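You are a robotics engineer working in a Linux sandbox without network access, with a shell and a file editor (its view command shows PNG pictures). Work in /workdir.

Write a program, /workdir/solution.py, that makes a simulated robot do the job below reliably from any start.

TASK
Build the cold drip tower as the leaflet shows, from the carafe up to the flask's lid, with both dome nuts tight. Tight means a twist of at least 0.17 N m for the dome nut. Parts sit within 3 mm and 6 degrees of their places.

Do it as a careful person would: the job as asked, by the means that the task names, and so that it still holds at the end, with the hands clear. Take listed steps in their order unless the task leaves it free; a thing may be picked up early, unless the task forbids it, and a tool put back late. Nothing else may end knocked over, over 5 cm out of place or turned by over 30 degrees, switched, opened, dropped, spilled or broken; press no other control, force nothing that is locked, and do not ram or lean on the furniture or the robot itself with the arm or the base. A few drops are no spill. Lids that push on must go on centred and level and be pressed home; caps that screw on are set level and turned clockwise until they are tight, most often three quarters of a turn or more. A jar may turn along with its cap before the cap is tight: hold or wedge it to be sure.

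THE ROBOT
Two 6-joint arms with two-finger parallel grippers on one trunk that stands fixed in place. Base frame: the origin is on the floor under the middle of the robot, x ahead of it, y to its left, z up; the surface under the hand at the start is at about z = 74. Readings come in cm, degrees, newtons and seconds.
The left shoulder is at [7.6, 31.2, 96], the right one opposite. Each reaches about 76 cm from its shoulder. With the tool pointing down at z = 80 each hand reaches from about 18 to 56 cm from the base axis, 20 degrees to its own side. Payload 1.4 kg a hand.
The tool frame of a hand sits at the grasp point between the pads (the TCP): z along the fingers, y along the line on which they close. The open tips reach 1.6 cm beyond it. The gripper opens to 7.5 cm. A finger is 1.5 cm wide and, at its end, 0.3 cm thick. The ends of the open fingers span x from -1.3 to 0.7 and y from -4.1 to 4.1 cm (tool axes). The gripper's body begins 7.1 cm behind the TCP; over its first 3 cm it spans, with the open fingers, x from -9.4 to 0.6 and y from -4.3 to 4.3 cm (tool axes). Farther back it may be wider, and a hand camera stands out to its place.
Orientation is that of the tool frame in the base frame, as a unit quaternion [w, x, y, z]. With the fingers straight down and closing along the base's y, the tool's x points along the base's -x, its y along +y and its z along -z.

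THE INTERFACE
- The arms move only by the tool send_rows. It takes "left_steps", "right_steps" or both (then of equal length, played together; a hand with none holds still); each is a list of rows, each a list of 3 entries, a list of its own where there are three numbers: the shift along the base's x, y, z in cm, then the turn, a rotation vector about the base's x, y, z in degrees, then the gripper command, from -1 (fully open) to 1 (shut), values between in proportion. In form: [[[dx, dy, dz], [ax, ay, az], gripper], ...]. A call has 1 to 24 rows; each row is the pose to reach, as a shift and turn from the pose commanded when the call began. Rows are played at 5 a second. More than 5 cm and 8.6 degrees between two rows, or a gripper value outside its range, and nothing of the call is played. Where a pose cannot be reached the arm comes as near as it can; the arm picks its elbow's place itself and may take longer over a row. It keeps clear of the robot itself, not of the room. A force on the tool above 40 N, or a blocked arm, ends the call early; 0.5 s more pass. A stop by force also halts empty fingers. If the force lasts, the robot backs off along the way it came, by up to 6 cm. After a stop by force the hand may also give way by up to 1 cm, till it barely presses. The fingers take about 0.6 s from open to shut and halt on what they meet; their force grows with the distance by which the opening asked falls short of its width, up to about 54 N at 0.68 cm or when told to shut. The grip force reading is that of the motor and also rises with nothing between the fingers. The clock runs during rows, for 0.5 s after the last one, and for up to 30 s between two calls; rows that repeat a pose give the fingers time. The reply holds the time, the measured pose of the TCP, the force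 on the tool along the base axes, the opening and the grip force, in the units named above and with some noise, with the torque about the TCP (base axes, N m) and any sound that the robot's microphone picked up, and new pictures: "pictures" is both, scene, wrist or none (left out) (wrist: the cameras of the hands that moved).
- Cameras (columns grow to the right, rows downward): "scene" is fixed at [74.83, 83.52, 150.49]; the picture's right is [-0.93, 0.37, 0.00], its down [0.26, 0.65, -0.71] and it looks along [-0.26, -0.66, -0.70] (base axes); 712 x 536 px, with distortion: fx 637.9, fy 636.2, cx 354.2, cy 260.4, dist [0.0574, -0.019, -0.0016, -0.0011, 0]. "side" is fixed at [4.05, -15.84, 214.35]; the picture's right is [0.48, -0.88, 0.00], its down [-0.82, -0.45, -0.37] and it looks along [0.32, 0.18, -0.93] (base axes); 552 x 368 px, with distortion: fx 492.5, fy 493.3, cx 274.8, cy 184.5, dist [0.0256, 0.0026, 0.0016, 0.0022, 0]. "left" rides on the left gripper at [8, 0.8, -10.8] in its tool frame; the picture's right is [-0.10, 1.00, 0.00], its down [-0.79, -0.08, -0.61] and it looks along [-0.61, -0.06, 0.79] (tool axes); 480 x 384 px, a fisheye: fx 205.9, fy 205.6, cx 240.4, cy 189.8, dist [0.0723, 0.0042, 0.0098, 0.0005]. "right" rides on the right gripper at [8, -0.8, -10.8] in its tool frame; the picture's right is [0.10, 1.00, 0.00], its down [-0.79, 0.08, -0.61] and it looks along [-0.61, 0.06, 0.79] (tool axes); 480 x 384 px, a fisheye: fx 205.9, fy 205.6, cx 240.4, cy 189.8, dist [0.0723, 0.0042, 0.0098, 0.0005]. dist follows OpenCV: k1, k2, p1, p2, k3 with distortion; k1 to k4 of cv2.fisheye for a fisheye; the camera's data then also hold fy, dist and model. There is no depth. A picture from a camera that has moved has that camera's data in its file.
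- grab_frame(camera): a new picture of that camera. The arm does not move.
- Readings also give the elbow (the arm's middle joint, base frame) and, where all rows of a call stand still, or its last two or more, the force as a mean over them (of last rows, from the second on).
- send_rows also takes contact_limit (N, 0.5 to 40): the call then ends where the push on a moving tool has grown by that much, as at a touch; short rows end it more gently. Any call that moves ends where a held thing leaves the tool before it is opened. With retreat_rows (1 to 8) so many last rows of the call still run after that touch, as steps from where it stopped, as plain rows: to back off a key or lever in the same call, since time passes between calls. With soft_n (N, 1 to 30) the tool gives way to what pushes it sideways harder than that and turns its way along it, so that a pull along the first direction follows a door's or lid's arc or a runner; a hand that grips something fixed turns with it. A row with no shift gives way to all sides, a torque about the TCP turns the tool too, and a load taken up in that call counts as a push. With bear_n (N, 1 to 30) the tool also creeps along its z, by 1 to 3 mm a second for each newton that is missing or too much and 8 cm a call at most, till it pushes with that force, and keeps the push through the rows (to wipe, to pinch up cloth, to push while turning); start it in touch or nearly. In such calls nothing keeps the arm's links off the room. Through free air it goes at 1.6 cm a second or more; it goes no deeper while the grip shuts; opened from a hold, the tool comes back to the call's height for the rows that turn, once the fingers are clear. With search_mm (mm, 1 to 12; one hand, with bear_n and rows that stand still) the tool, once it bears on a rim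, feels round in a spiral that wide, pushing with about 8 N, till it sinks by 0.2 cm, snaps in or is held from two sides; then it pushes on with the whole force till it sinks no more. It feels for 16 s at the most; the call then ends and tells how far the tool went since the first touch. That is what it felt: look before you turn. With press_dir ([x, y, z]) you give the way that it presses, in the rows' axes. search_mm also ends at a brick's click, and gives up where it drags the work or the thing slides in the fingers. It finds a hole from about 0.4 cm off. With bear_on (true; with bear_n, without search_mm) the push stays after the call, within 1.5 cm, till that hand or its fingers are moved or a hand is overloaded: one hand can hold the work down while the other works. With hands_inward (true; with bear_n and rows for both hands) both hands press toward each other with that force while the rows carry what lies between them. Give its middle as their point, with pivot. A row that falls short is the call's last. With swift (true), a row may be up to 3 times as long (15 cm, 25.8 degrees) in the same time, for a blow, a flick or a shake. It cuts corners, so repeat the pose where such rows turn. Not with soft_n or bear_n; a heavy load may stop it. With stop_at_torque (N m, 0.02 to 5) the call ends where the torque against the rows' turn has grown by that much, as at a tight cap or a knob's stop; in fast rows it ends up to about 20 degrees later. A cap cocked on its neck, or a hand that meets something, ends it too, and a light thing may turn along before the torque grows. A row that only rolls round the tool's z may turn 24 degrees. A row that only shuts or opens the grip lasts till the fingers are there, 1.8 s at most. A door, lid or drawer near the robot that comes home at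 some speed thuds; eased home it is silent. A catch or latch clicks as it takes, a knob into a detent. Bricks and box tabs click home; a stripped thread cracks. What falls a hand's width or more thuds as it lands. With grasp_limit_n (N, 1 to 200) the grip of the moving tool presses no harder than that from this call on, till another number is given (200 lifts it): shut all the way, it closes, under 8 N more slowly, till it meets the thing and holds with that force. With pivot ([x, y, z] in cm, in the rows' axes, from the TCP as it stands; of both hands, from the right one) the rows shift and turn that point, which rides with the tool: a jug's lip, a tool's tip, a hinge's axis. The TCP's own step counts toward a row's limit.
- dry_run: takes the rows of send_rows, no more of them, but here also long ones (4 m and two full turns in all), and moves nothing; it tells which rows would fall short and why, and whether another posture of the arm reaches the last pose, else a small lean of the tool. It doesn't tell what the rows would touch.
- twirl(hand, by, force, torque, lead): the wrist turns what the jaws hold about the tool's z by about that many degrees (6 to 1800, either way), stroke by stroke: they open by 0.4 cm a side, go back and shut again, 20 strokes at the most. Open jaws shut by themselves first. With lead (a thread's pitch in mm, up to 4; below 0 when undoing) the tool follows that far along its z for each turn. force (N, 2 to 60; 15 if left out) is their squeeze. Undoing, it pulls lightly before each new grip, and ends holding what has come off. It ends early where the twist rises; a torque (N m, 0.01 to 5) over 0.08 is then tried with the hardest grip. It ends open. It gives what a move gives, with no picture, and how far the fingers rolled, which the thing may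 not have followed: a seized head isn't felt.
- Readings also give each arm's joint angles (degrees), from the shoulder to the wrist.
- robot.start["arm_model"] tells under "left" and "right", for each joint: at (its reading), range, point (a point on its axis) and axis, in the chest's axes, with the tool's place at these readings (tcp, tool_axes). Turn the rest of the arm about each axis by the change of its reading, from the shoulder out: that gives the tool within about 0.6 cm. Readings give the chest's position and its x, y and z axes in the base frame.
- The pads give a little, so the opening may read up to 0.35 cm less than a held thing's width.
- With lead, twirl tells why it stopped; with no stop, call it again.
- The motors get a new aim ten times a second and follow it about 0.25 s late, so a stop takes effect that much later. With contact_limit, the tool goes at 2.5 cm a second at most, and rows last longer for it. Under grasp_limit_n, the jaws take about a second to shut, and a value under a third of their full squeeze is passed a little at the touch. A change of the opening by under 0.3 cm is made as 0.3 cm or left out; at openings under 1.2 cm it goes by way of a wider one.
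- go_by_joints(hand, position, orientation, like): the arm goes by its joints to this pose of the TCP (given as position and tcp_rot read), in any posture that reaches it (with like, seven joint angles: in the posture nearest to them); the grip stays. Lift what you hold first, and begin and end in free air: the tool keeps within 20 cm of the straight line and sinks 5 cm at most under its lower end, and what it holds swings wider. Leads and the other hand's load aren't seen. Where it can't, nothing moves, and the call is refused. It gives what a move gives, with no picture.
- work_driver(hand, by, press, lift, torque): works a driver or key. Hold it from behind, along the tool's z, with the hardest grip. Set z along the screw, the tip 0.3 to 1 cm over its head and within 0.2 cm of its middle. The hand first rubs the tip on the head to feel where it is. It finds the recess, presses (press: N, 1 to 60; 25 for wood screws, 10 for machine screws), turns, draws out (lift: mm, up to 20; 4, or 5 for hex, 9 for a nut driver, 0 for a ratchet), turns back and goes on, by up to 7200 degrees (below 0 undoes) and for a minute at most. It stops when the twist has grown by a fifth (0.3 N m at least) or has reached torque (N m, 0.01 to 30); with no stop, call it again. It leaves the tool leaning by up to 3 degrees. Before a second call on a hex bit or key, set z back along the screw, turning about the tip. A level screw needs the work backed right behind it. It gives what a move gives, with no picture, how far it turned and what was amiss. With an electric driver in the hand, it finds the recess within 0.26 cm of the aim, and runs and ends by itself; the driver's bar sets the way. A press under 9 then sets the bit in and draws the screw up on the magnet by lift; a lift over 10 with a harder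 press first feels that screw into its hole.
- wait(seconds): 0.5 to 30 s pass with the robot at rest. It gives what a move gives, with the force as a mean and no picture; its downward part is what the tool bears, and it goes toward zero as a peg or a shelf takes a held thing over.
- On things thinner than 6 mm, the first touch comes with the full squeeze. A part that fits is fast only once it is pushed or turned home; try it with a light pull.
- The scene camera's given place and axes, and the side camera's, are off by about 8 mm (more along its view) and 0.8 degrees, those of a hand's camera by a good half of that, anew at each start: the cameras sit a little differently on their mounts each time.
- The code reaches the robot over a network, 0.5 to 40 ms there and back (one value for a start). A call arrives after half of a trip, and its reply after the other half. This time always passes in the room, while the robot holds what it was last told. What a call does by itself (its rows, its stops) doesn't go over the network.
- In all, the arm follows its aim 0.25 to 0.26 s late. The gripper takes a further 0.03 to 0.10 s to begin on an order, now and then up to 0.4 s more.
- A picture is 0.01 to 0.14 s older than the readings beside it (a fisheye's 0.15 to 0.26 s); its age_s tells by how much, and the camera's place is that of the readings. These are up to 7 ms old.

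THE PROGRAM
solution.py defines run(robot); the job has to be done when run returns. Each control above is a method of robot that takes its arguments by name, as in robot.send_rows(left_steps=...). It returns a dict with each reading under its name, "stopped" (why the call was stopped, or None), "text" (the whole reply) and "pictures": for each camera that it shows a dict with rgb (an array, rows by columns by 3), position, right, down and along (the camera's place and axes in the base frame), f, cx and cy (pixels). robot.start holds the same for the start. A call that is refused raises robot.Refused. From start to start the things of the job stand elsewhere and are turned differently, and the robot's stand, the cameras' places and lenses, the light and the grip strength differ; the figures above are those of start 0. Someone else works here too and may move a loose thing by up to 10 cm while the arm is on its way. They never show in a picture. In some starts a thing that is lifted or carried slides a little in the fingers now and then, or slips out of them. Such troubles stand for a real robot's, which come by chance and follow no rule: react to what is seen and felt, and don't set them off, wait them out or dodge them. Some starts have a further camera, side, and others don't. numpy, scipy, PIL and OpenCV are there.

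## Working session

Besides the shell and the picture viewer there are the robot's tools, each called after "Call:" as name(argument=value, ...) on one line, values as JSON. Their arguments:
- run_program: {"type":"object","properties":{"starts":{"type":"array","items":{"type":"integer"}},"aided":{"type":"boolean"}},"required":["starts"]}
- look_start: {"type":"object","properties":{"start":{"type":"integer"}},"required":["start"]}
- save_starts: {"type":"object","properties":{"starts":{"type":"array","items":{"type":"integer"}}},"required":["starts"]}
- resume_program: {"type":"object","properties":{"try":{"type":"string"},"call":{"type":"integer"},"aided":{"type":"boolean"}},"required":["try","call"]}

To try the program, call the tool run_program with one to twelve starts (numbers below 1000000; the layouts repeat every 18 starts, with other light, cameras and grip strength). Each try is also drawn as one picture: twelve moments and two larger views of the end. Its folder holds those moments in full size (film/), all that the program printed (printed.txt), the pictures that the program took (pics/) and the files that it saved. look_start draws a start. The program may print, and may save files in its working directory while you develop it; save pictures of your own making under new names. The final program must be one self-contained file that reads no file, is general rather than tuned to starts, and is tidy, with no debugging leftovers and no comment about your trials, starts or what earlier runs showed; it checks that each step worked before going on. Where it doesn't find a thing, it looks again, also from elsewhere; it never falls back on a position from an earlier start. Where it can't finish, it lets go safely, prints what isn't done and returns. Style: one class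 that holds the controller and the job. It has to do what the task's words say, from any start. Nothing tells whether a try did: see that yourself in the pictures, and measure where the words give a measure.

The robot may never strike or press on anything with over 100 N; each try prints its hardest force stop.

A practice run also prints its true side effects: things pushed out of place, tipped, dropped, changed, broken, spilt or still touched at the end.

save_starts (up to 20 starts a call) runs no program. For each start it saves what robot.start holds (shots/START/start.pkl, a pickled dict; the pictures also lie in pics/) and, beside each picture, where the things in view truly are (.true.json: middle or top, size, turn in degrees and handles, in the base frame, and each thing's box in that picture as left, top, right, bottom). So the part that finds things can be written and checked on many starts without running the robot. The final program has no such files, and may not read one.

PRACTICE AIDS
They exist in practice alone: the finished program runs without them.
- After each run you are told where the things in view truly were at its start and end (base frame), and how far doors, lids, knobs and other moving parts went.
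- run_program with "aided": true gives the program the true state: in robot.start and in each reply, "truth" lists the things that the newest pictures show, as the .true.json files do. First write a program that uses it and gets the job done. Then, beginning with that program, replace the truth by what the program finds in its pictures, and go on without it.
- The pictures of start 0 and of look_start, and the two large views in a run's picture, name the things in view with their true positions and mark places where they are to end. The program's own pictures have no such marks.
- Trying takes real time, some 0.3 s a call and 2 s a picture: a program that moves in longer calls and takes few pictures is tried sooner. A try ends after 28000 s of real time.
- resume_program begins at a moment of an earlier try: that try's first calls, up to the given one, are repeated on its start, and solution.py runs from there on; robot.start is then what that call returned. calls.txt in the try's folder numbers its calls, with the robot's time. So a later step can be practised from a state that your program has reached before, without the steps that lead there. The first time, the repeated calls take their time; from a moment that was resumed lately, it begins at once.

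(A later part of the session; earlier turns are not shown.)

```bash
cd /workdir; cat dev/geo.py dev/arm.py dev/debug.py
```

```text
import itertools
from functools import lru_cache
from types import SimpleNamespace as Record

import cv2
import numpy as np
from scipy.spatial import ConvexHull
from scipy.spatial.distance import cdist
from scipy.spatial.transform import Rotation

# ---------------------------------------------------------------- poses (cm, degrees)

UP = np.array([0.0, 0.0, 1.0])


def varied(record, **changes):
    return Record(**{**vars(record), **changes})


def unit(v):
    v = np.asarray(v, float)
    return v / (np.sqrt((v * v).sum(-1, keepdims=True)) + 1e-12)


def norm(v):
    return float(np.linalg.norm(v))


def wrap(angle, period=360.0):
    return (angle + period / 2) % period - period / 2


def turn(rotvec):
    return cv2.Rodrigues(np.radians(np.asarray(rotvec, float)))[0]


def turn_of(matrix):
    return np.degrees(Rotation.from_matrix(matrix).as_rotvec())


def yaw(angle):
    return turn([0, 0, angle])


def heading(v):
    return float(np.degrees(np.arctan2(v[1], v[0])))


def toward(angle):
    return np.array([np.cos(np.radians(angle)), np.sin(np.radians(angle)), 0.0])


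def pose(rotation=None, position=(0, 0, 0)):
    T = np.eye(4)
    if rotation is not None:
        T[:3, :3] = rotation
    T[:3, 3] = position
    return T


def inverse(T):
    return np.linalg.inv(T)


def apply(T, points):
    return np.asarray(points, float) @ T[:3, :3].T + T[:3, 3]


def shifted(T, shift):
    return pose(T[:3, :3], T[:3, 3] + shift)


def raised(T, height):
    return shifted(T, height * UP)


def twisted(T, twist):
    """T shifted by twist[:3] and turned about its own origin by twist[3:]."""
    return pose(turn(twist[3:]) @ T[:3, :3], T[:3, 3] + twist[:3])


def twist_between(A, B):
    return np.concatenate([B[:3, 3] - A[:3, 3], turn_of(B[:3, :3] @ A[:3, :3].T)])


def lever(offset):
    """The matrix that carries a twist over to a point at this offset."""
    M = np.eye(6)
    M[:3, 3:] = np.radians(np.cross(np.eye(3), offset)).T
    return M


def about(point, rotvec):
    """The motion that turns round a point."""
    R = turn(rotvec)
    return pose(R, np.asarray(point) - R @ point)


def swing(a, b):
    """The shortest rotation vector that takes direction a to direction b."""
    axis = np.cross(a, b)
    return unit(axis) * np.degrees(np.arctan2(norm(axis), np.dot(a, b)))


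def lean_of(T):
    return float(np.degrees(np.arctan2(norm(T[:2, 2]), T[2, 2])))


def tool_axes(azimuth, tilt, roll=0.0):
    """Fingers that point down, leaned forward by tilt along the azimuth."""
    return yaw(azimuth) @ turn([0, -tilt, 0]) @ np.diag([-1.0, 1.0, -1.0]) @ yaw(roll)


def azimuth_of(T):
    return wrap(heading(T[:3, 1]) - 90)


def steps_between(A, B, stride, swivel):
    """Even steps from A, which is left out, to B."""
    twist = twist_between(A, B)
    count = max(1, int(np.ceil(max(norm(twist[:3]) / stride, norm(twist[3:]) / swivel))))
    return [twisted(A, twist * k / count) for k in range(1, count + 1)]


def steps_through(poses, stride, swivel):
    return [T for A, B in zip(poses, poses[1:]) for T in steps_between(A, B, stride, swivel)]
from geo import *

# ---------------------------------------------------------------- the arms

SIDES = ('left', 'right')
OTHER = {'left': 'right', 'right': 'left'}
OUTWARD = {'left': 1, 'right': -1}
SHOULDERS = {'left': np.array([6.0, 30.0, 96.0]), 'right': np.array([6.0, -30.0, 96.0])}
SHOULDER_OFFSET, UPPER_ARM, FOREARM, ELBOW_BEND, WRIST_LINK = 2.0, 26.4, 25.23, 13.76, 7.41
WRIST_TO_TCP = np.array([4.4, 0.0, 16.65])
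JOINT_STIFFNESS = np.array([1.4, 1.4, 1.4, 0.17, 0.17, 0.17])  # N m per degree
JOINT_LIMITS = np.array([[-140, 140], [-88, 118], [ELBOW_BEND + 8, 175], [-88, 88], [-88, 88], [-118, 118]])


def nearer_side(point):
    return min(SIDES, key=lambda side: norm(point - SHOULDERS[side]))


def posture(side, T):
    """The joint angles, axes and places that put the tool at T, or None out of reach.

    The margin is in degrees to the nearest joint limit; a centimetre of spare reach counts as three."""
    wrist = T[:3, 3] - T[:3, :3] @ WRIST_TO_TCP
    offset = wrist - SHOULDERS[side]
    sweep = heading(offset)
    ahead, across = toward(sweep), toward(sweep + 90)
    z = T[:3, 2]
    pitch = np.arctan2(z @ ahead, z[2]) % (2 * np.pi)
    link = np.sin(pitch) * ahead + np.cos(pitch) * UP
    hinge = np.cos(pitch) * ahead - np.sin(pitch) * UP
    span = offset - SHOULDER_OFFSET * ahead - WRIST_LINK * link
    cosine = (span @ span - UPPER_ARM ** 2 - FOREARM ** 2) / (2 * UPPER_ARM * FOREARM)
    if abs(cosine) > 1:
        return None
    bend = np.arccos(cosine)
    lift = np.arctan2(span @ ahead, span[2]) - np.arctan2(FOREARM * np.sin(bend), UPPER_ARM + FOREARM * cosine)
    shoulder = SHOULDERS[side] + SHOULDER_OFFSET * ahead
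    elbow = shoulder + UPPER_ARM * (np.sin(lift) * ahead + np.cos(lift) * UP)
    lift, bend, pitch = np.degrees([lift, bend + np.radians(ELBOW_BEND), pitch])
    angles = np.array([sweep, lift, bend, pitch - lift - bend, np.degrees(np.arcsin(z @ across)),
                       heading([hinge @ T[:3, 0], -hinge @ T[:3, 1]])])
    return Record(angles=angles, axes=np.array([UP, across, across, across, -hinge, z]),
                  places=np.array([SHOULDERS[side], shoulder, elbow, shoulder + span, wrist, wrist]),
                  margin=min((angles - JOINT_LIMITS[:, 0]).min(), (JOINT_LIMITS[:, 1] - angles).min(),
                             3 * (UPPER_ARM + FOREARM - norm(span))))


def reachable(side, T, spare):
    """The pose T, or the nearest one with the tool leaned or drawn in that leaves the joints so many degrees to spare."""
    offset = T[:3, 3] - SHOULDERS[side]
    across = np.r_[0, 0, 0, toward(heading(offset) + 90)]
    for amount, way in itertools.product(np.arange(0, 12, 0.5), (across, -across, np.r_[-unit(offset) / 4, 0, 0, 0])):
        joints = posture(side, twisted(T, amount * way))
        if joints and joints.margin > spare:
            return twisted(T, amount * way)
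    return T


def joint_rates(side, T):
    """The tool's twist per degree of each joint."""
    joints = posture(side, T)
    if joints is None:
        return joint_rates(side, shifted(T, 0.02 * (SHOULDERS[side] - T[:3, 3])))
    return np.hstack([np.radians(np.cross(joints.axes, T[:3, 3] - joints.places)), joints.axes]).T


@lru_cache(maxsize=None)
def usual_rates(side):
    return joint_rates(side, pose(tool_axes(0, 30), SHOULDERS[side] * [0, 0.6, 0] + [42, 0, 88]))


def error_rates(side, T):
    """How an arm's errors twist the true tool away from a reading T: six joint offsets, a constant and a wandering twist."""
    rates = joint_rates(side, T)
    rates[:3] -= usual_rates(side)[:3]
    return np.hstack([rates, np.eye(6), np.eye(6)])


def give(side, T, force, torque=(0, 0, 0)):
    """The twist by which the command has to lead the soft arm for the tool to exert this force and torque."""
    rates = joint_rates(side, T)
    return rates @ (rates.T @ np.r_[np.degrees(force) / 100, torque] / JOINT_STIFFNESS)


def leaning_on(side, T, force):
    """The command at which the soft arm, held up at T, exerts this force."""
    bend = joint_rates(side, T)[:3].T @ np.degrees(force) / 100 / JOINT_STIFFNESS
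    for _ in range(4):
        T = twisted(T, joint_rates(side, T) @ bend / 4)
    return T


def link_balls(joints):
    """Centres and radii of balls that cover the arm from its upper link to the wrist and the motor that stands out from it."""
    _, shoulder, elbow, knuckle, wrist, _ = joints.places
    centres = [(shoulder + elbow) / 2, elbow, *np.linspace(elbow, knuckle, 5)[1:], *(wrist + np.outer((-2, 1, 4, 7), joints.axes[4])),
               0.7 * wrist + 0.3 * knuckle + 5.5 * joints.axes[4]]
    return np.array(centres), np.array([5.0, 6.0, 4.5, 4.0, 4.0, 4.5, 4.0, 4.2, 3.7, 3.7, 3.2])
# dev wrapper: logs, saves frames and states; uses truth where a detector is missing
import sys,os,pickle,time,traceback,json
sys.path.insert(0,'/workdir/dev')
from job import *
import dv,world
np.set_printoptions(precision=2,suppress=True,linewidth=200)
class Counting:
    def __init__(s,robot,n=0): s.r=robot; s.n=n; s.start=robot.start; s.Refused=robot.Refused; s.last=None
    def __getattr__(s,k):
        def f(**kw):
            s.n+=1; s.last=getattr(s.r,k)(**kw); return s.last
        return f
KNOWN={'time','arm_model','stopped','text','pictures','truth','chest position','chest axes'}
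class Dev(TowerBuilder):
    nframe=0; truth=None; lift=1.0; spare=1.0
    def say(s,*a): print(f'[{s.robot.n} {s.reply["time"]:.0f}s]',*a,file=open('log.txt','a'))
    def view(s,side):
        v=super().view(side); r=s.robot.last; s.truth=r.get('truth'); s.lastpic=r['pictures'][side]; s.lastview=v; return v
    def dump(s,tag):
        v=s.lastview; pic=dict(s.lastpic)
        rec=dict(cam=v.side,tag=tag,pic=pic,truth=s.truth,read={k:x for k,x in s.reply.items() if k not in('pictures','text','truth')},eye=s.tool(v.side)@s.mount[v.side],mount=s.mount[v.side],cast=s.cast[v.side],
                 things=[(t.name,t.T.copy(),t.holder) for t in s.things+s.trays],tools={h:s.tool(h) for h in SIDES},call=s.robot.n)
        pickle.dump(rec,open(f'f{s.nframe:03d}.pkl','wb')); s.nframe+=1
    def true_of(s,t):
        c=[x for x in s.truth or [] if dv.NAMES.get(x['name'])==t.name]
        m=apply(t.T,[0,0,t.shape.height/2])
        return min(c,key=lambda x:norm(m-x['centre'])) if c else None
    def off(s,t):
        x=s.true_of(t)
        if x is None: return ''
        return f'err{apply(t.T,[0,0,t.shape.height/2])-x["centre"]} lean {lean_of(t.T):.1f}/{x["tilt"]}'
    def sight(s,view,thing,window=None,**k):
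        import job
        keep=job.fit_thing; out=[]
        job.fit_thing=lambda *a:(out.append(keep(*a)),out[-1])[1]
        try: r=super().sight(view,thing,window,**k)
        finally: job.fit_thing=keep
        s.shares.append(f'{thing.name[:4]}{"*"*bool(thing.holder)}:'+('-' if not out or out[0] is None else f'{out[0].share:.2f}/{out[0].tint:.1f}/{out[0].count:.0f}')+{True:'',False:'!',None:'?'}[r])
        return r
    shares=[]
    def look(s,side,*things,**k):
        s.shares=[]; r=super().look(side,*things,**k)
        s.say(f'  f{s.nframe} look',side[0],' '.join(s.shares),s.off(things[-1]) if things else ''); s.dump('look'); r.dumped=1; s.moved(); return r
    def moved(s):
        known=vars(s).setdefault('seen_at',[])
        for x in s.truth or []:
            n=dv.NAMES.get(x['name']); c=[t for t in s.things if t.name==n]
            if c and not any(t.holder for t in c) and min(norm(apply(t.T,[0,0,t.shape.height/2])-x['centre']) for t in c)>2 and (n,x['centre']) not in known:
                known.append((n,x['centre'])); s.say('TRUTH elsewhere',n,x['centre'],'tilt',x['tilt'],'yaw',x['yaw'])
    def check_seat(s,side,thing,step):
        s.step=step
        try: return super().check_seat(side,thing,step)
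        finally: s.say('  check',s.shares[-1],s.off(thing)); s.dump('check'); s.report(side,thing,step.support)
    def inspect(s,side,thing,*support):
        try: super().inspect(side,thing,*support)
        finally: support and s.report(side,thing,*support)
    def report(s,side,thing,support):
        a,b=s.true_of(thing),s.true_of(support)
        s.say('   miss',s.misfit(thing,place_of(s.step)),'true',None if not(a and b) else (np.array(a['centre'])-[0,0,a['size'][2]/2]-np.array(b['centre'])+[0,0,b['size'][2]/2]-s.step.support.T[:3,:3]@s.step.offset),a and a['tilt'],'F',s.reply[side+'_contact_force'],'lag',twist_between(s.reading(side),s.command[side])[:3],'gap',s.gap(side))
    def seat(s,side,thing,step): s.say('seat',thing.name); return super().seat(side,thing,step)
    def stand(s,thing,step): s.say('STAND',thing.name,step.support.T[:3,3],step.leans[1]); return super().stand(thing,step)
    def pick(s,plan):
        thing=plan.thing; T=thing.T@plan.grasp; s.say('pick',thing.name,plan.side,'az %.0f tilt %.0f worst %.1f'%(azimuth_of(T),180-lean_of(T),plan.worst),thing.T[:3,3]); super().pick(plan)
        s.say(' gap',s.gap(plan.side),'grip moved',twist_between(inverse(plan.grasp),thing.grip))
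    def note_stroke(s,side,nut,step,cut):
        r=s.reply; x=s.true_of(nut)
        s.say('     stroke az %.0f'%azimuth_of(s.tool(side)),'tq',r[side+'_torque'],'F',r[side+'_contact_force'],'gap',s.gap(side),'grip',r[side+'_gripper_force'],'h %.2f'%s.height(nut,step),x and (x['centre'][2],x['yaw']))
    def note_carry(s,holds):
        if s.aided: s.truth=s.robot.grab_frame(camera='scene').get('truth')
        x=s.true_of(s.tower[0]); s.say(' carry',s.tower[0].T[:3,3],'%.0f'%heading(s.tower[0].T[:3,0]),x and (x['centre'],x['yaw'],x['tilt'],x['foot_top_z'][0]),*[(twist_between(s.tool(h),rod_pose(h,s.tower[0].T,holds[h])),s.reply[h+'_contact_force']) for h in SIDES])
    def note(s,trouble):
        s.say('TROUBLE',repr(trouble),' < '.join(f'{f.name}:{f.lineno}' for f in traceback.extract_tb(trouble.__traceback__)[::-1] if 'debug' not in f.filename))
        s.ntrouble=getattr(s,'ntrouble',0)+1; s.save(f't{s.ntrouble}')
        s.patience-=1
        if s.patience<0: raise KeyError('out of patience')
    patience=12
    def press(s,side,T,force,lead): s.say('  press',force,'tilt %.0f'%(180-lean_of(T)),s.gap(side)); super().press(side,T,force,lead)
    def screw(s,*a):
        if s.skip_nuts: s.say('screw skipped'); a[2].offset[2]+=.65; return
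        super().screw(*a); s.say('tight')
    skip_nuts=False
    def rake(s): s.say('RAKE'); r=super().rake(); s.say('raked',r); return r
    def put_down(s,t): s.say('PUT DOWN',t.name); super().put_down(t)
    def relocate(s,view,L):
        a=s.tool(view.side); super().relocate(view,L); d=twist_between(a,s.tool(view.side))
        if d.any() and norm(d)>1e-6: s.say('  RELOCATE',view.side,d)
    def wiggle(s,*a): s.say('   wiggle',a[-2:]); super().wiggle(*a)
    def let_go(s,side,thing): s.say('let go'); super().let_go(side,thing)
    def find_again(s,thing): s.say('FIND AGAIN',thing.name,thing.T[:3,3]); super().find_again(thing)
    def lose(s,side,thing): s.say('LOST',thing.name,thing.T[:3,3],'gap',s.gap(side)); super().lose(side,thing)
    def find_tower(s): s.say('FIND TOWER'); super().find_tower(); s.say(s.off(s.tower[0]))
    def take(s,reply):
        super().take(reply)
        for k,v in reply.items():
            if k not in KNOWN and not k.startswith(('left_','right_','stops so','stopped in','head pan')) and 'joints allow' not in k: s.say('REPLY',k,v)
    def play(s,paths,**o):
        c=super().play(paths,**o)
        if c: s.say('CUT',c)
        return c
    def save(s,tag=None):
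        st={k:v for k,v in vars(s).items() if k not in('robot','reply','lastview','lastpic')}; st['old_reply']={k:x for k,x in s.reply.items() if k not in('pictures','truth')}
        pickle.dump((s.robot.n,st),open(f'state_{tag or len(s.tower)-1}.pkl','wb')); s.say('== saved',tag or len(s.tower)-1)
    def add_part(s,step): s.step=step; super().add_part(step); s.save()
    def move_base(s): r=super().move_base(); s.say('base moved',r,s.tower[0].T[:3,3]); s.save(); return r
    def survey(s):
        if not s.tower: super().survey(); s.save('survey')
    def pass_over(s,t,m):
        s.say('PASS',t.name,t.holder,m.place[:3,3],'lean %.0f'%lean_of(m.place)); g=inverse(m.grasp); super().pass_over(t,m); s.say(' passed gap',s.gap(t.holder),'grip moved',twist_between(g,t.grip))
    def find(s,view,names,*a,**k):
        n=len(s.P); s.shares=[]; super().find(view,names,*a,**k)
        s.say(f'  f{s.nframe} find',view.side[0],names,' '.join(s.shares),' | '.join(f'{t.name} '+(s.off(t) if t.name!='tray' else f'{t.T[:2,3]} {heading(t.T[:3,0]):.0f}') for t in s.things+s.trays if t.slot.start>=n))
        if getattr(view,'dumped',0)==0: s.dump('find'); view.dumped=1
def run(robot,resume=None,action=None):
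    R=Counting(robot); b=Dev(R)
    if resume:
        R.n,st=pickle.load(open(resume,'rb')); vars(b).update(st)
        upgrade(b)
        for t in b.things+b.trays:
            t.shape=SHAPES[t.name]; t.doubted=getattr(t,'doubted',False); t.share=getattr(t,'share',0)
            if hasattr(t,'how'): t.how.depth=getattr(t.how,'depth',None); t.how=HANDLING[t.name] if t.how.tilts[:5]==HANDLING[t.name].tilts[:5] else SHELF_END if t.how.along<0 else t.how
    t=time.time(); b.aided='truth' in robot.start
    try: (action or Dev.build)(b)
    except Exception as e: traceback.print_exc(file=open('log.txt','a')); print(repr(e),'at part',len(b.tower)); b.save('end')
    if b.aided:
        T=robot.grab_frame(camera='scene').get('truth'); json.dump(T,open('final.json','w'))
    print('parts',len(b.tower)-1,'wall',round(time.time()-t),'cpu',round(time.process_time()))
def offline(path):
    n,st=pickle.load(open(path,'rb')); b=Dev.__new__(Dev); vars(b).update(st); b.reply=st.get('old_reply'); b.robot=Record(n=n)
    for t in b.things+b.trays: t.shape=SHAPES[t.name]
    upgrade(b); return b
def upgrade(b):
    if not hasattr(b,'touched'): b.touched=set()
    for t in b.things:
        if not hasattr(t,'passes'): t.passes=0
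    if not hasattr(b,'holders'):
        b.holders=[(n,T) for n,T in getattr(b,'vacated',[]) if n in HOLDERS]+[(t.name,t.T) for t in b.things if t.name in HOLDERS and not t.holder and t.T[2,3]<75]; b.refuted=[]; b.ridges=ridges_of(b.trays,b.holders)
```

```bash
cd /workdir; sed -n 1,430p dev/job.py
```

```text
from geo import *
from arm import *
from shapes import *
from vision import *
from plan import *

# ---------------------------------------------------------------- the job

SAG = 0.2
SLIDE_LEAD = np.array([2, 2, 0, 0, 0, 9])
NUT_TORQUE = 0.17

# Each arm's errors: six joint offsets, a constant twist, and a twist that wanders as the arm moves.
ARM_ERRORS = {'left': slice(0, 18), 'right': slice(18, 36)}
WANDER = np.array([0.14, 0.14, 0.14, 0.45, 0.45, 0.45])
ARM_SPREAD = np.concatenate([[0.5, 0.4, 0.4, 2.2, 1.6, 2.8], [0.25, 0.35, 0.45, 0.7, 0.7, 0.7], WANDER])
CLEAR_SHARE, SURE_SHARE, FOUND_SHARE, ABSENT_SHARE = 0.8, 0.66, 0.55, 0.42
FIND_QUALITY, TRAY_QUALITY = 0.58, 0.48
SLIP = np.diag([0.4, 0.4, 0.4, 6, 6, 4]) ** 2

# The loose parts on each tray; those that look alike are told apart together.
LAID_OUT = {'left': [['flask', 'beaker', 'carafe'], ['dish', 'collar', 'filter'], ['seal'], ['lid']],
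            'right': [['shelf', 'shelf'], ['spacer', 'spacer', 'valve', 'nut', 'nut']]}
KIT = LAID_OUT['right'] + LAID_OUT['left']

# Where both hands look from at first: ahead, aside, turned outward, leaned.
LOOKOUTS = ((33, 23, -12, 22), (26, 26, -5, 10), (36, 28, 10, 30), (38, 18, -20, 35))

# How steeply and from how far a camera looks down on the table, and how high its hand keeps over it.
OVERVIEW = Record(dips=(56, 48, 63, 40, 70), distances=(37, 43, 50, 57), height=18)
CLOSE_UP = Record(dips=(42, 50, 58, 66), distances=(27, 32, 38, 46, 55), height=13)

# Where a hand waits: ahead, aside, up, turned outward, leaned.
RESTS = ((32, 28, 104, 10, 25), (29, 42, 104, 25, 25), (36, 36, 116, 10, 48))


def spread_of(across, height, lean, spin=0.0):
    return np.diag(np.array([across, across, height, lean, lean, spin]) ** 2)


def spread_for(thing, across, height, lean, spin=0.0):
    """The same with the lean and the spin taken about a thing's own axes; a round one's spin is of no account."""
    R = np.eye(6)
    R[3:, 3:] = thing.T[:3, :3]
    return R @ spread_of(across, height, lean, 0 if thing.shape.round else spin) @ R.T


def wandering(side):
    return np.arange(ARM_ERRORS[side].stop - 6, ARM_ERRORS[side].stop)


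def both_ways(R):
    return np.kron(np.eye(2), R)


class TowerBuilder:
    """Builds the cold drip tower. A Kalman filter over the arms' errors and the things' poses joins all that the hand
    cameras see; every move is planned round the things as the filter has them."""

    def __init__(self, robot):
        self.robot = robot
        self.reply = robot.start
        self.random = np.random.default_rng(1)
        self.command = {side: self.reading(side) for side in SIDES}
        self.fingers = {side: -1.0 for side in SIDES}
        self.errors = np.zeros(36)
        self.P = np.diag(np.tile(ARM_SPREAD, 2) ** 2)
        self.mount = {}
        self.cast = {side: np.zeros(2) for side in SIDES}
        self.things, self.trays, self.tower, self.holders, self.refuted, self.touched = [], [], [], [], [], set()
        self.room, self.ridges = ROBOT, ridges_of([], [])
        self.lift, self.spare = 1.0, 1.0

    # ------------------------------------------------------------ what is where

    def reading(self, side):
        w, x, y, z = self.reply[side + '_tcp_rot']
        return pose(Rotation.from_quat([x, y, z, w]).as_matrix(), self.reply[side + '_position'])

    def gap(self, side):
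        return float(np.clip(self.reply[side + '_finger_gap'], 0, OPEN))

    def arm_rate(self, side, T):
        """How the filter's errors twist the true tool away from a reading T."""
        H = np.zeros((6, len(self.P)))
        H[:, ARM_ERRORS[side]] = error_rates(side, T)
        return H

    def tool(self, side):
        T = self.reading(side)
        return twisted(T, self.arm_rate(side, T)[:, :36] @ self.errors)

    def aim(self, side, goal):
        """The reading at which the tool is truly at the goal."""
        T = goal
        for _ in range(2):
            T = twisted(goal, -self.arm_rate(side, T)[:, :36] @ self.errors)
        return T

    def tool_rate(self, side, point):
        T = self.reading(side)
        return lever(point - T[:3, 3]) @ self.arm_rate(side, T)

    def thing_rate(self, thing):
        H = np.zeros((6, len(self.P)))
        H[:, thing.slot] = np.eye(6)
        if thing.holder:
            H = both_ways(self.tool(thing.holder)[:3, :3]) @ H + self.tool_rate(thing.holder, thing.T[:3, 3])
        return H

    def held(self, side):
        return next((thing for thing in self.things if thing.holder == side), None)

    def follow_hands(self):
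        for thing in self.things:
            if thing.holder:
                thing.T = self.tool(thing.holder) @ thing.grip

    def admit(self, thing, spread):
        size = len(self.P)
        thing.slot = slice(size, size + 6)
        self.P = np.pad(self.P, (0, 6))
        self.P[thing.slot, thing.slot] = spread
        (self.trays if thing.name == 'tray' else self.things).append(thing)

    def loosen(self, thing, spread):
        """Allows for a thing having moved by itself."""
        R = both_ways(self.tool(thing.holder)[:3, :3].T if thing.holder else np.eye(3))
        self.P[thing.slot, thing.slot] += R @ spread @ R.T

    def loosen_tower(self, across, spin):
        H = np.zeros((len(self.P), 6))
        for thing in self.tower:
            H[thing.slot] = lever(thing.T[:3, 3] - self.tower[0].T[:3, 3])
        self.P += H @ spread_of(across, 0, 0, spin) @ H.T

    def hand_over(self, thing, side):
        """From now on the thing rides with this hand, or with none."""
        H = self.thing_rate(thing)
        if side:
            H = both_ways(self.tool(side)[:3, :3].T) @ (H - self.tool_rate(side, thing.T[:3, 3]))
        F = np.eye(len(self.P))
        F[thing.slot] = H
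        self.P = F @ self.P @ F.T
        thing.holder, thing.grip = side, inverse(self.tool(side)) @ thing.T if side else None

    def correct(self, H, information, evidence):
        PH = self.P @ H.T
        gain = PH @ np.linalg.inv(np.eye(len(H)) + information @ H @ PH)
        change = gain @ evidence
        self.P -= gain @ information @ PH.T
        self.P = (self.P + self.P.T) / 2
        self.errors += change[:36]
        for thing in self.things + self.trays:
            if thing.holder:
                thing.grip = twisted(thing.grip, change[thing.slot])
            else:
                thing.T = twisted(thing.T, change[thing.slot])
        self.follow_hands()

    def loosen_arm(self, side, spread):
        self.P[wandering(side), wandering(side)] += spread ** 2

    def wander(self, side, before):
        twist = twist_between(before, self.reading(side))
        if norm(twist[:3]) + norm(twist[3:]) / 3 < 0.03:
            return
        keep = np.exp(-norm(twist[:3]) / 20 - norm(twist[3:]) / 60) * np.repeat([0.9, 0.97], 3)
        index = wandering(side)
        self.errors[index] *= keep
        self.P[index] *= keep[:, None]
        self.P[:, index] *= keep
        self.P[index, index] += WANDER ** 2 * (1 - keep ** 2)

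    # ------------------------------------------------------------ looking

    def view(self, side):
        picture = self.robot.grab_frame(camera=side)['pictures'][side]
        self.mount.setdefault(side, inverse(self.reading(side)) @ camera_pose(picture))
        view = make_view(picture, self.tool(side) @ self.mount[side], self.cast[side])
        view.side = side
        return view

    def hand(self, side):
        return Record(T=self.tool(side), shape=hand_shape(side, round(self.gap(side), 1)))

    def blockers(self, thing):
        return [other for other in self.things if other is not thing] + [self.hand(side) for side in SIDES]

    def squash(self, thing):
        """The rubber seal gets narrower between the fingers."""
        if thing.name != 'seal' or not thing.holder:
            return np.eye(4)
        across = thing.grip[1, :3]
        return pose(np.eye(3) - max(1 - (self.gap(thing.holder) + 0.1) / thing.how.width, 0) * np.outer(across, across))

    def slipped(self, view, thing, window):
        """The best fit of a held thing that may have slid down in the fingers and tipped about the line on which they close."""
        tool = self.tool(thing.holder)
        poses = [raised(about(apply(tool, FINGERTIP), angle * tool[:3, 1]) @ thing.T, -drop)
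                 for angle, drop in itertools.product((0,) if thing.name == 'nut' else (0, 12, -12, 24, -24, -36), (0, 0.5, 1.0))]
        if thing.how.inside:
            poses += [thing.T @ pose(yaw(angle)) for angle in (-24, -16, -8, 8, 16, 24)]
            poses += [shifted(thing.T, toward(angle) - 0.5 * UP) for angle in range(0, 360, 60)]
        fits = [fit_thing(view, body(thing.name, T), window, self.blockers(thing), self.squash(thing)) for T in poses]
        return max(filter(None, fits), key=lambda fit: fit.share * fit.count ** 0.15, default=None)

    def sight(self, view, thing, window=None, absent=ABSENT_SHARE, seen_at=None):
        """Fits a thing to a picture and takes in the result. True if it is there, False if not, None if out of sight."""
        if any(within(thing, other) for other in self.things):
            return None
        H = self.thing_rate(thing) - self.tool_rate(view.side, thing.T[:3, 3])
        expected = H @ self.P @ H.T
        leeway = spread_for(thing, 0.12, 0.1, 5 / thing.shape.size, 5 / thing.shape.size)
        start = thing if seen_at is None else body(thing.name, seen_at)
        result = fit_thing(view, start, expected + leeway if window is None else window, self.blockers(thing), self.squash(thing))
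        if thing.holder == view.side and result and result.share < CLEAR_SHARE:
            other = self.slipped(view, thing, expected + SLIP / 3)
            if other and other.share > max(result.share + 0.12, SURE_SHARE) and other.count > 0.6 * result.count:
                thing.T, thing.grip = other.T, inverse(self.tool(view.side)) @ other.T
                self.loosen(thing, SLIP)
                H = self.thing_rate(thing) - self.tool_rate(view.side, thing.T[:3, 3])
                expected = H @ self.P @ H.T
                result = fit_thing(view, thing, leeway, self.blockers(thing), self.squash(thing))
        thing.share = result.share if result else 0.0
        if thing.share < FOUND_SHARE:
            return False if result and result.count > 30 and result.share < absent else None
        if thing.holder and result.share < SURE_SHARE and pose_distance(thing.T, result.T) > 0.8:
            return None
        ray = middle_of(thing) - view.eye[:3, 3]
        noise = spread_of(0.001 * norm(ray), 0.001 * norm(ray), 1.5 / thing.shape.size, 1.5 / thing.shape.size)
        noise[:3, :3] += np.outer(ray, ray) * 0.004 ** 2
        soften = np.linalg.inv(np.eye(6) + result.information @ noise)
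        information = soften @ result.information
        evidence = soften @ result.evidence + information @ twist_between(thing.T, start.T)
        gains = [evidence @ S @ np.linalg.solve(np.eye(6) + information @ S, evidence) for S in (expected, expected + 9 * leeway)]
        if window is None and gains[1] - gains[0] > 20:
            if result.share < SURE_SHARE:
                return None
            if among(thing, self.tower[:1]):
                self.loosen_tower(0.2, 1)
                self.loosen_arm(view.side, WANDER)
            else:
                self.loosen(thing, 4 * leeway)
        self.correct(H, information, evidence)
        view.eye = self.tool(view.side) @ self.mount[view.side]
        return True

    def relocate(self, view, landmarks):
        """Catches a hand that has strayed farther than the filter allows for, by the outlines of these things taken together."""
        origin = pose(None, self.tool(view.side)[:3, 3])
        outline = joined([carried(inverse(origin) @ thing.T, seen_outline(view, thing, self.blockers(thing), 4.5)) for thing in landmarks])
        near = outline and fit(view, origin, np.diag(WANDER ** 2), lambda T: outline)
        if near and near.count > 40 and near.share < CLEAR_SHARE:
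            far = fit(view, origin, np.diag((3.5 * WANDER) ** 2), lambda T: outline)
            if far and far.share > max(near.share + 0.1, SURE_SHARE):
                stray = twist_between(far.T, origin)
                self.errors[wandering(view.side)] += stray
                self.loosen_arm(view.side, np.hypot(WANDER, stray / 2))
                self.follow_hands()
                view.eye = self.tool(view.side) @ self.mount[view.side]

    def look(self, side, *things, without=None):
        """Takes a picture, finds the camera's place from the things round it, and notes whether these things are seen."""
        view = self.view(side)

        def prominence(thing):
            ray = middle_of(thing) - view.eye[:3, 3]
            return min(thing.shape.size, 7) / max(norm(ray), 12) * (unit(ray) @ view.eye[:3, 2] > 0.45)

        landmarks = [t for t in self.things if not t.holder and not among(t, (*things, without)) and prominence(t) > 0.09]
        landmarks = sorted(landmarks, key=prominence, reverse=True)[:4]
        self.relocate(view, landmarks)
        for thing in landmarks:
            seen = self.sight(view, thing)
            thing.doubted = thing.doubted if seen is None else not seen
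        view.seen = [self.sight(view, thing) for thing in things]
        return view

    def missing(self, names):
        """Those of these names, each as often as it is listed, for which no thing is known."""
        known = [thing.name for thing in self.things]
        return [name for k, name in enumerate(names) if names[:k + 1].count(name) > known.count(name)]

    def floor_under(self, name, points):
        """The height of the table, the tray or the base on which a thing of this name would stand at these points."""
        heights = np.full(points.shape[:-1], TABLE)
        for thing in self.trays + self.tower[:1] if name not in ('tray', 'base') else []:
            heights = np.where(beyond(thing, points) < 0, TABLE + (TRAY_FLOOR if thing.name == 'tray' else BASE_TOP), heights)
        return heights

    def standing(self, thing, rest, tumbled):
        """Sets a thing down on what lies under it, and gives how well that fixes its pose."""
        if thing.name == 'shelf':
            return spread_of(3, 0.8, 9, 10)
        floor = float(self.floor_under(thing.name, middle_of(thing)))
        thing.T = pose(turn(swing(thing.T[:3, :3] @ rest[2, :3], UP)) @ thing.T[:3, :3], [*thing.T[:2, 3], floor + rest[2, 3]])
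        if not thing.shape.round:
            return spread_of(3, 0.03, 0.1, 10)
        if tumbled or min(abs(beyond(tray, thing.T[:3, 3])) for tray in self.trays) < thing.shape.radius:
            return spread_for(thing, 3, 0.3, 6)
        return spread_of(3, 0.05, 0.4)

    def camera_doubt(self, view, point):
        """How far from standing on the table a thing at this point may seem, for all that is known of the camera's pose."""
        ray, M = point - view.eye[:3, 3], np.diag([0.0, 0, 0, 1, 1, 0])
        M[:3, 2] = ray / min(ray[2], -0.3 * norm(ray))
        H = M @ self.tool_rate(view.side, point)
        return H @ self.P @ H.T

    def candidates(self, view, name, centre, reach, tumbled):
        """The places round a point of the table where a picture may show a thing of this name, the best first.

        A part that no hand has touched counts as upright unless a fallen one fits the place far better."""
        blockers, size, options = self.blockers(None), SHAPES[name].size, []
        step = 0.55 if size < 8 else 1.0 if name != 'tray' else 1.5
        spread = (0.8, 0.6, 8, 4) if name == 'shelf' else (0.33, 0.3, 5) if tumbled else (0.6 * step, 0.2, 1.5, 4)
        cells = table_cells(centre[:2] - reach, centre[:2] + reach, step)
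        cells[:, 2] = self.floor_under(name, cells)
        free = [depth_in(solid.planes, cells + UP) > 0 for solid in self.room]
        if size < 8:
            free += [np.linalg.norm((cells - middle_of(thing))[:, :2], axis=1) > thing.shape.radius for thing in self.things if thing.shape.round]
            free += [cells[:, 0] > known_table(self.trays)[0][0] + 2]
        rests = all_rests(name) if tumbled else upright_rests(name)
        for _, T, rest in scan(view, name, rests, cells[np.all(free, 0)], step, covered(view, blockers)):
            near = spread_for(body(name, T), *spread)
            window = near + self.camera_doubt(view, T[:3, 3])
            result = fit_thing(view, body(name, T), window, blockers)
            if result is not None and result.share > ABSENT_SHARE:
                result = fit_thing(view, body(name, result.T), window / 2, blockers)
            if result is not None and result.count > 12 + size:
                thing = body(name, result.T)
                quality = result.share * (0.4 + 0.6 * result.tint) * result.count / (result.count + 2) - 0.03 * fallen(thing)
                quality -= 0.008 * tumbled * max(abs(lean_of(thing.T) - lean_of(rest)) - 8, 0)
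                quality -= 0.1 * any(name == other.name and alike(thing, other) for other in self.refuted)
                if not any(overlap(thing, other) for other in self.things):
                    options.append(Record(thing=thing, quality=quality, extent=result.extent, rest=rest, window=near / 4))
        upright = [a for a in options if not fallen(a.thing) and name not in self.touched and a.quality > FIND_QUALITY]
        options = [b for b in options if not (fallen(b.thing) and any(overlap(a.thing, b.thing) and a.quality > b.quality - 0.15 for a in upright))]
        return sorted(options, key=lambda option: -option.quality)

    def find(self, view, names, centre, reach, least=FIND_QUALITY, tumbled=False):
        """Searches a picture for things of these names, and admits the set of them that explains it best."""
        options = {name: [option for option in self.candidates(view, name, centre, reach, tumbled) if option.quality > least] for name in set(names)}
        eye = view.eye
        clashes = {(id(a), id(b)) for a, b in itertools.product(sum(options.values(), []), repeat=2)
                   if overlap(a.thing, b.thing) or hidden(eye[:3, 3], middle_of(a.thing)[None], [b.thing])[0]}

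        def worth(chosen):
            return sum((option.quality - least) * option.extent ** 0.4 for option in chosen)

        choices = [[]]
        for name in names:
            choices += [chosen + [a] for chosen in choices for a in options[name]
                        if not any({(id(a), id(b)), (id(b), id(a))} & clashes for b in chosen)]
            choices = sorted(choices, key=worth)[-2000:]
        for option in choices[-1]:
            thing = option.thing
            thing.T = seen_at = view.eye @ inverse(eye) @ thing.T
            self.admit(thing, self.standing(thing, option.rest, tumbled))
            if not self.sight(view, thing, option.window, seen_at=seen_at):
                self.forget(thing)
            thing.doubted = tumbled or option.quality < SURE_SHARE and thing.shape.size < 15

    def take_stock(self, view, centre, reach, groups, **options):
        """Forgets the loose parts that a picture shows to have left their places, and searches it for all that are missing.

        Where one of several that look alike is missing, those of the others that are not beyond doubt are told apart anew."""
        unsure = []
        for thing in [thing for thing in self.things if not thing.holder and not among(thing, self.tower)]:
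            seen = self.sight(view, thing, absent=FOUND_SHARE) if norm(thing.T[:2, 3] - centre[:2]) < reach else None
            unsure += [thing] * bool(seen and (thing.doubted or thing.share < CLEAR_SHARE or not self.holders))
            if seen is False:
                self.forget(thing)
        for group in filter(self.missing, groups):
            for thing in unsure:
                if thing.name in group and len(set(group)) > 1 and np.abs(thing.T[:2, 3] - centre[:2]).max() < reach - 3:
                    self.forget(thing)
            self.find(view, self.missing(group), centre, reach, **options)

    def forget(self, thing):
        self.things, self.trays = ([other for other in kept if other is not thing] for kept in (self.things, self.trays))

    # ------------------------------------------------------------ moving

    def take(self, reply):
        before = {side: self.reading(side) for side in SIDES}
        self.reply = {**self.reply, **reply}
        for side in SIDES:
            self.wander(side, before[side])
        self.follow_hands()

    def lag(self, side):
        return twist_between(self.reading(side), self.command[side])

    def play(self, paths, **options):
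        """Sends each hand along its commanded poses. Tells why it was cut short, if it was."""
        count = max(map(len, paths.values()))
        for first in range(0, count, 24):
            rows, lags = {}, {side: self.lag(side) for side in paths}
            for side, path in paths.items():
                chunk = (path + path[-1:] * count)[first:min(first + 24, count)]
                twists = [twist_between(self.command[side], T).tolist() for T in chunk]
                rows[side + '_steps'] = [[twist[:3], twist[3:], self.fingers[side]] for twist in twists]
                self.command[side] = chunk[-1]
            reply = self.robot.send_rows(**rows, **options)
            self.take(reply)
            cut = reply['stopped'] or next((key for key in reply if 'out of reach' in key), None)
            self.spare = np.clip(self.spare + (1 if cut and not reply['stopped'] else -0.2), 1, 4)
            if cut:
                for side in paths:
                    self.command[side] = twisted(self.reading(side), lags[side] * (not reply['stopped']))
                return cut
        return None

    def drive(self, paths, **options):
        cut = self.play(paths, **options)
        if cut:
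            raise RuntimeError(cut)

    def follow(self, side, rows):
        """Takes a hand along these commanded poses, as nearly as its joints allow, and comes to rest."""
        rows = steps_through([self.command[side]] + [reachable(side, T, self.spare) for T in rows], 4.9, 8.5)
        self.drive({side: rows + rows[-1:]})

    def glide(self, side, goals, strides):
        """Moves through true poses of the tool in straight legs."""
        self.follow(side, eased_steps([self.command[side]] + [self.aim(side, T) for T in goals], strides))

    def approach(self, side, goal, lead=None, stride=0.8):
```

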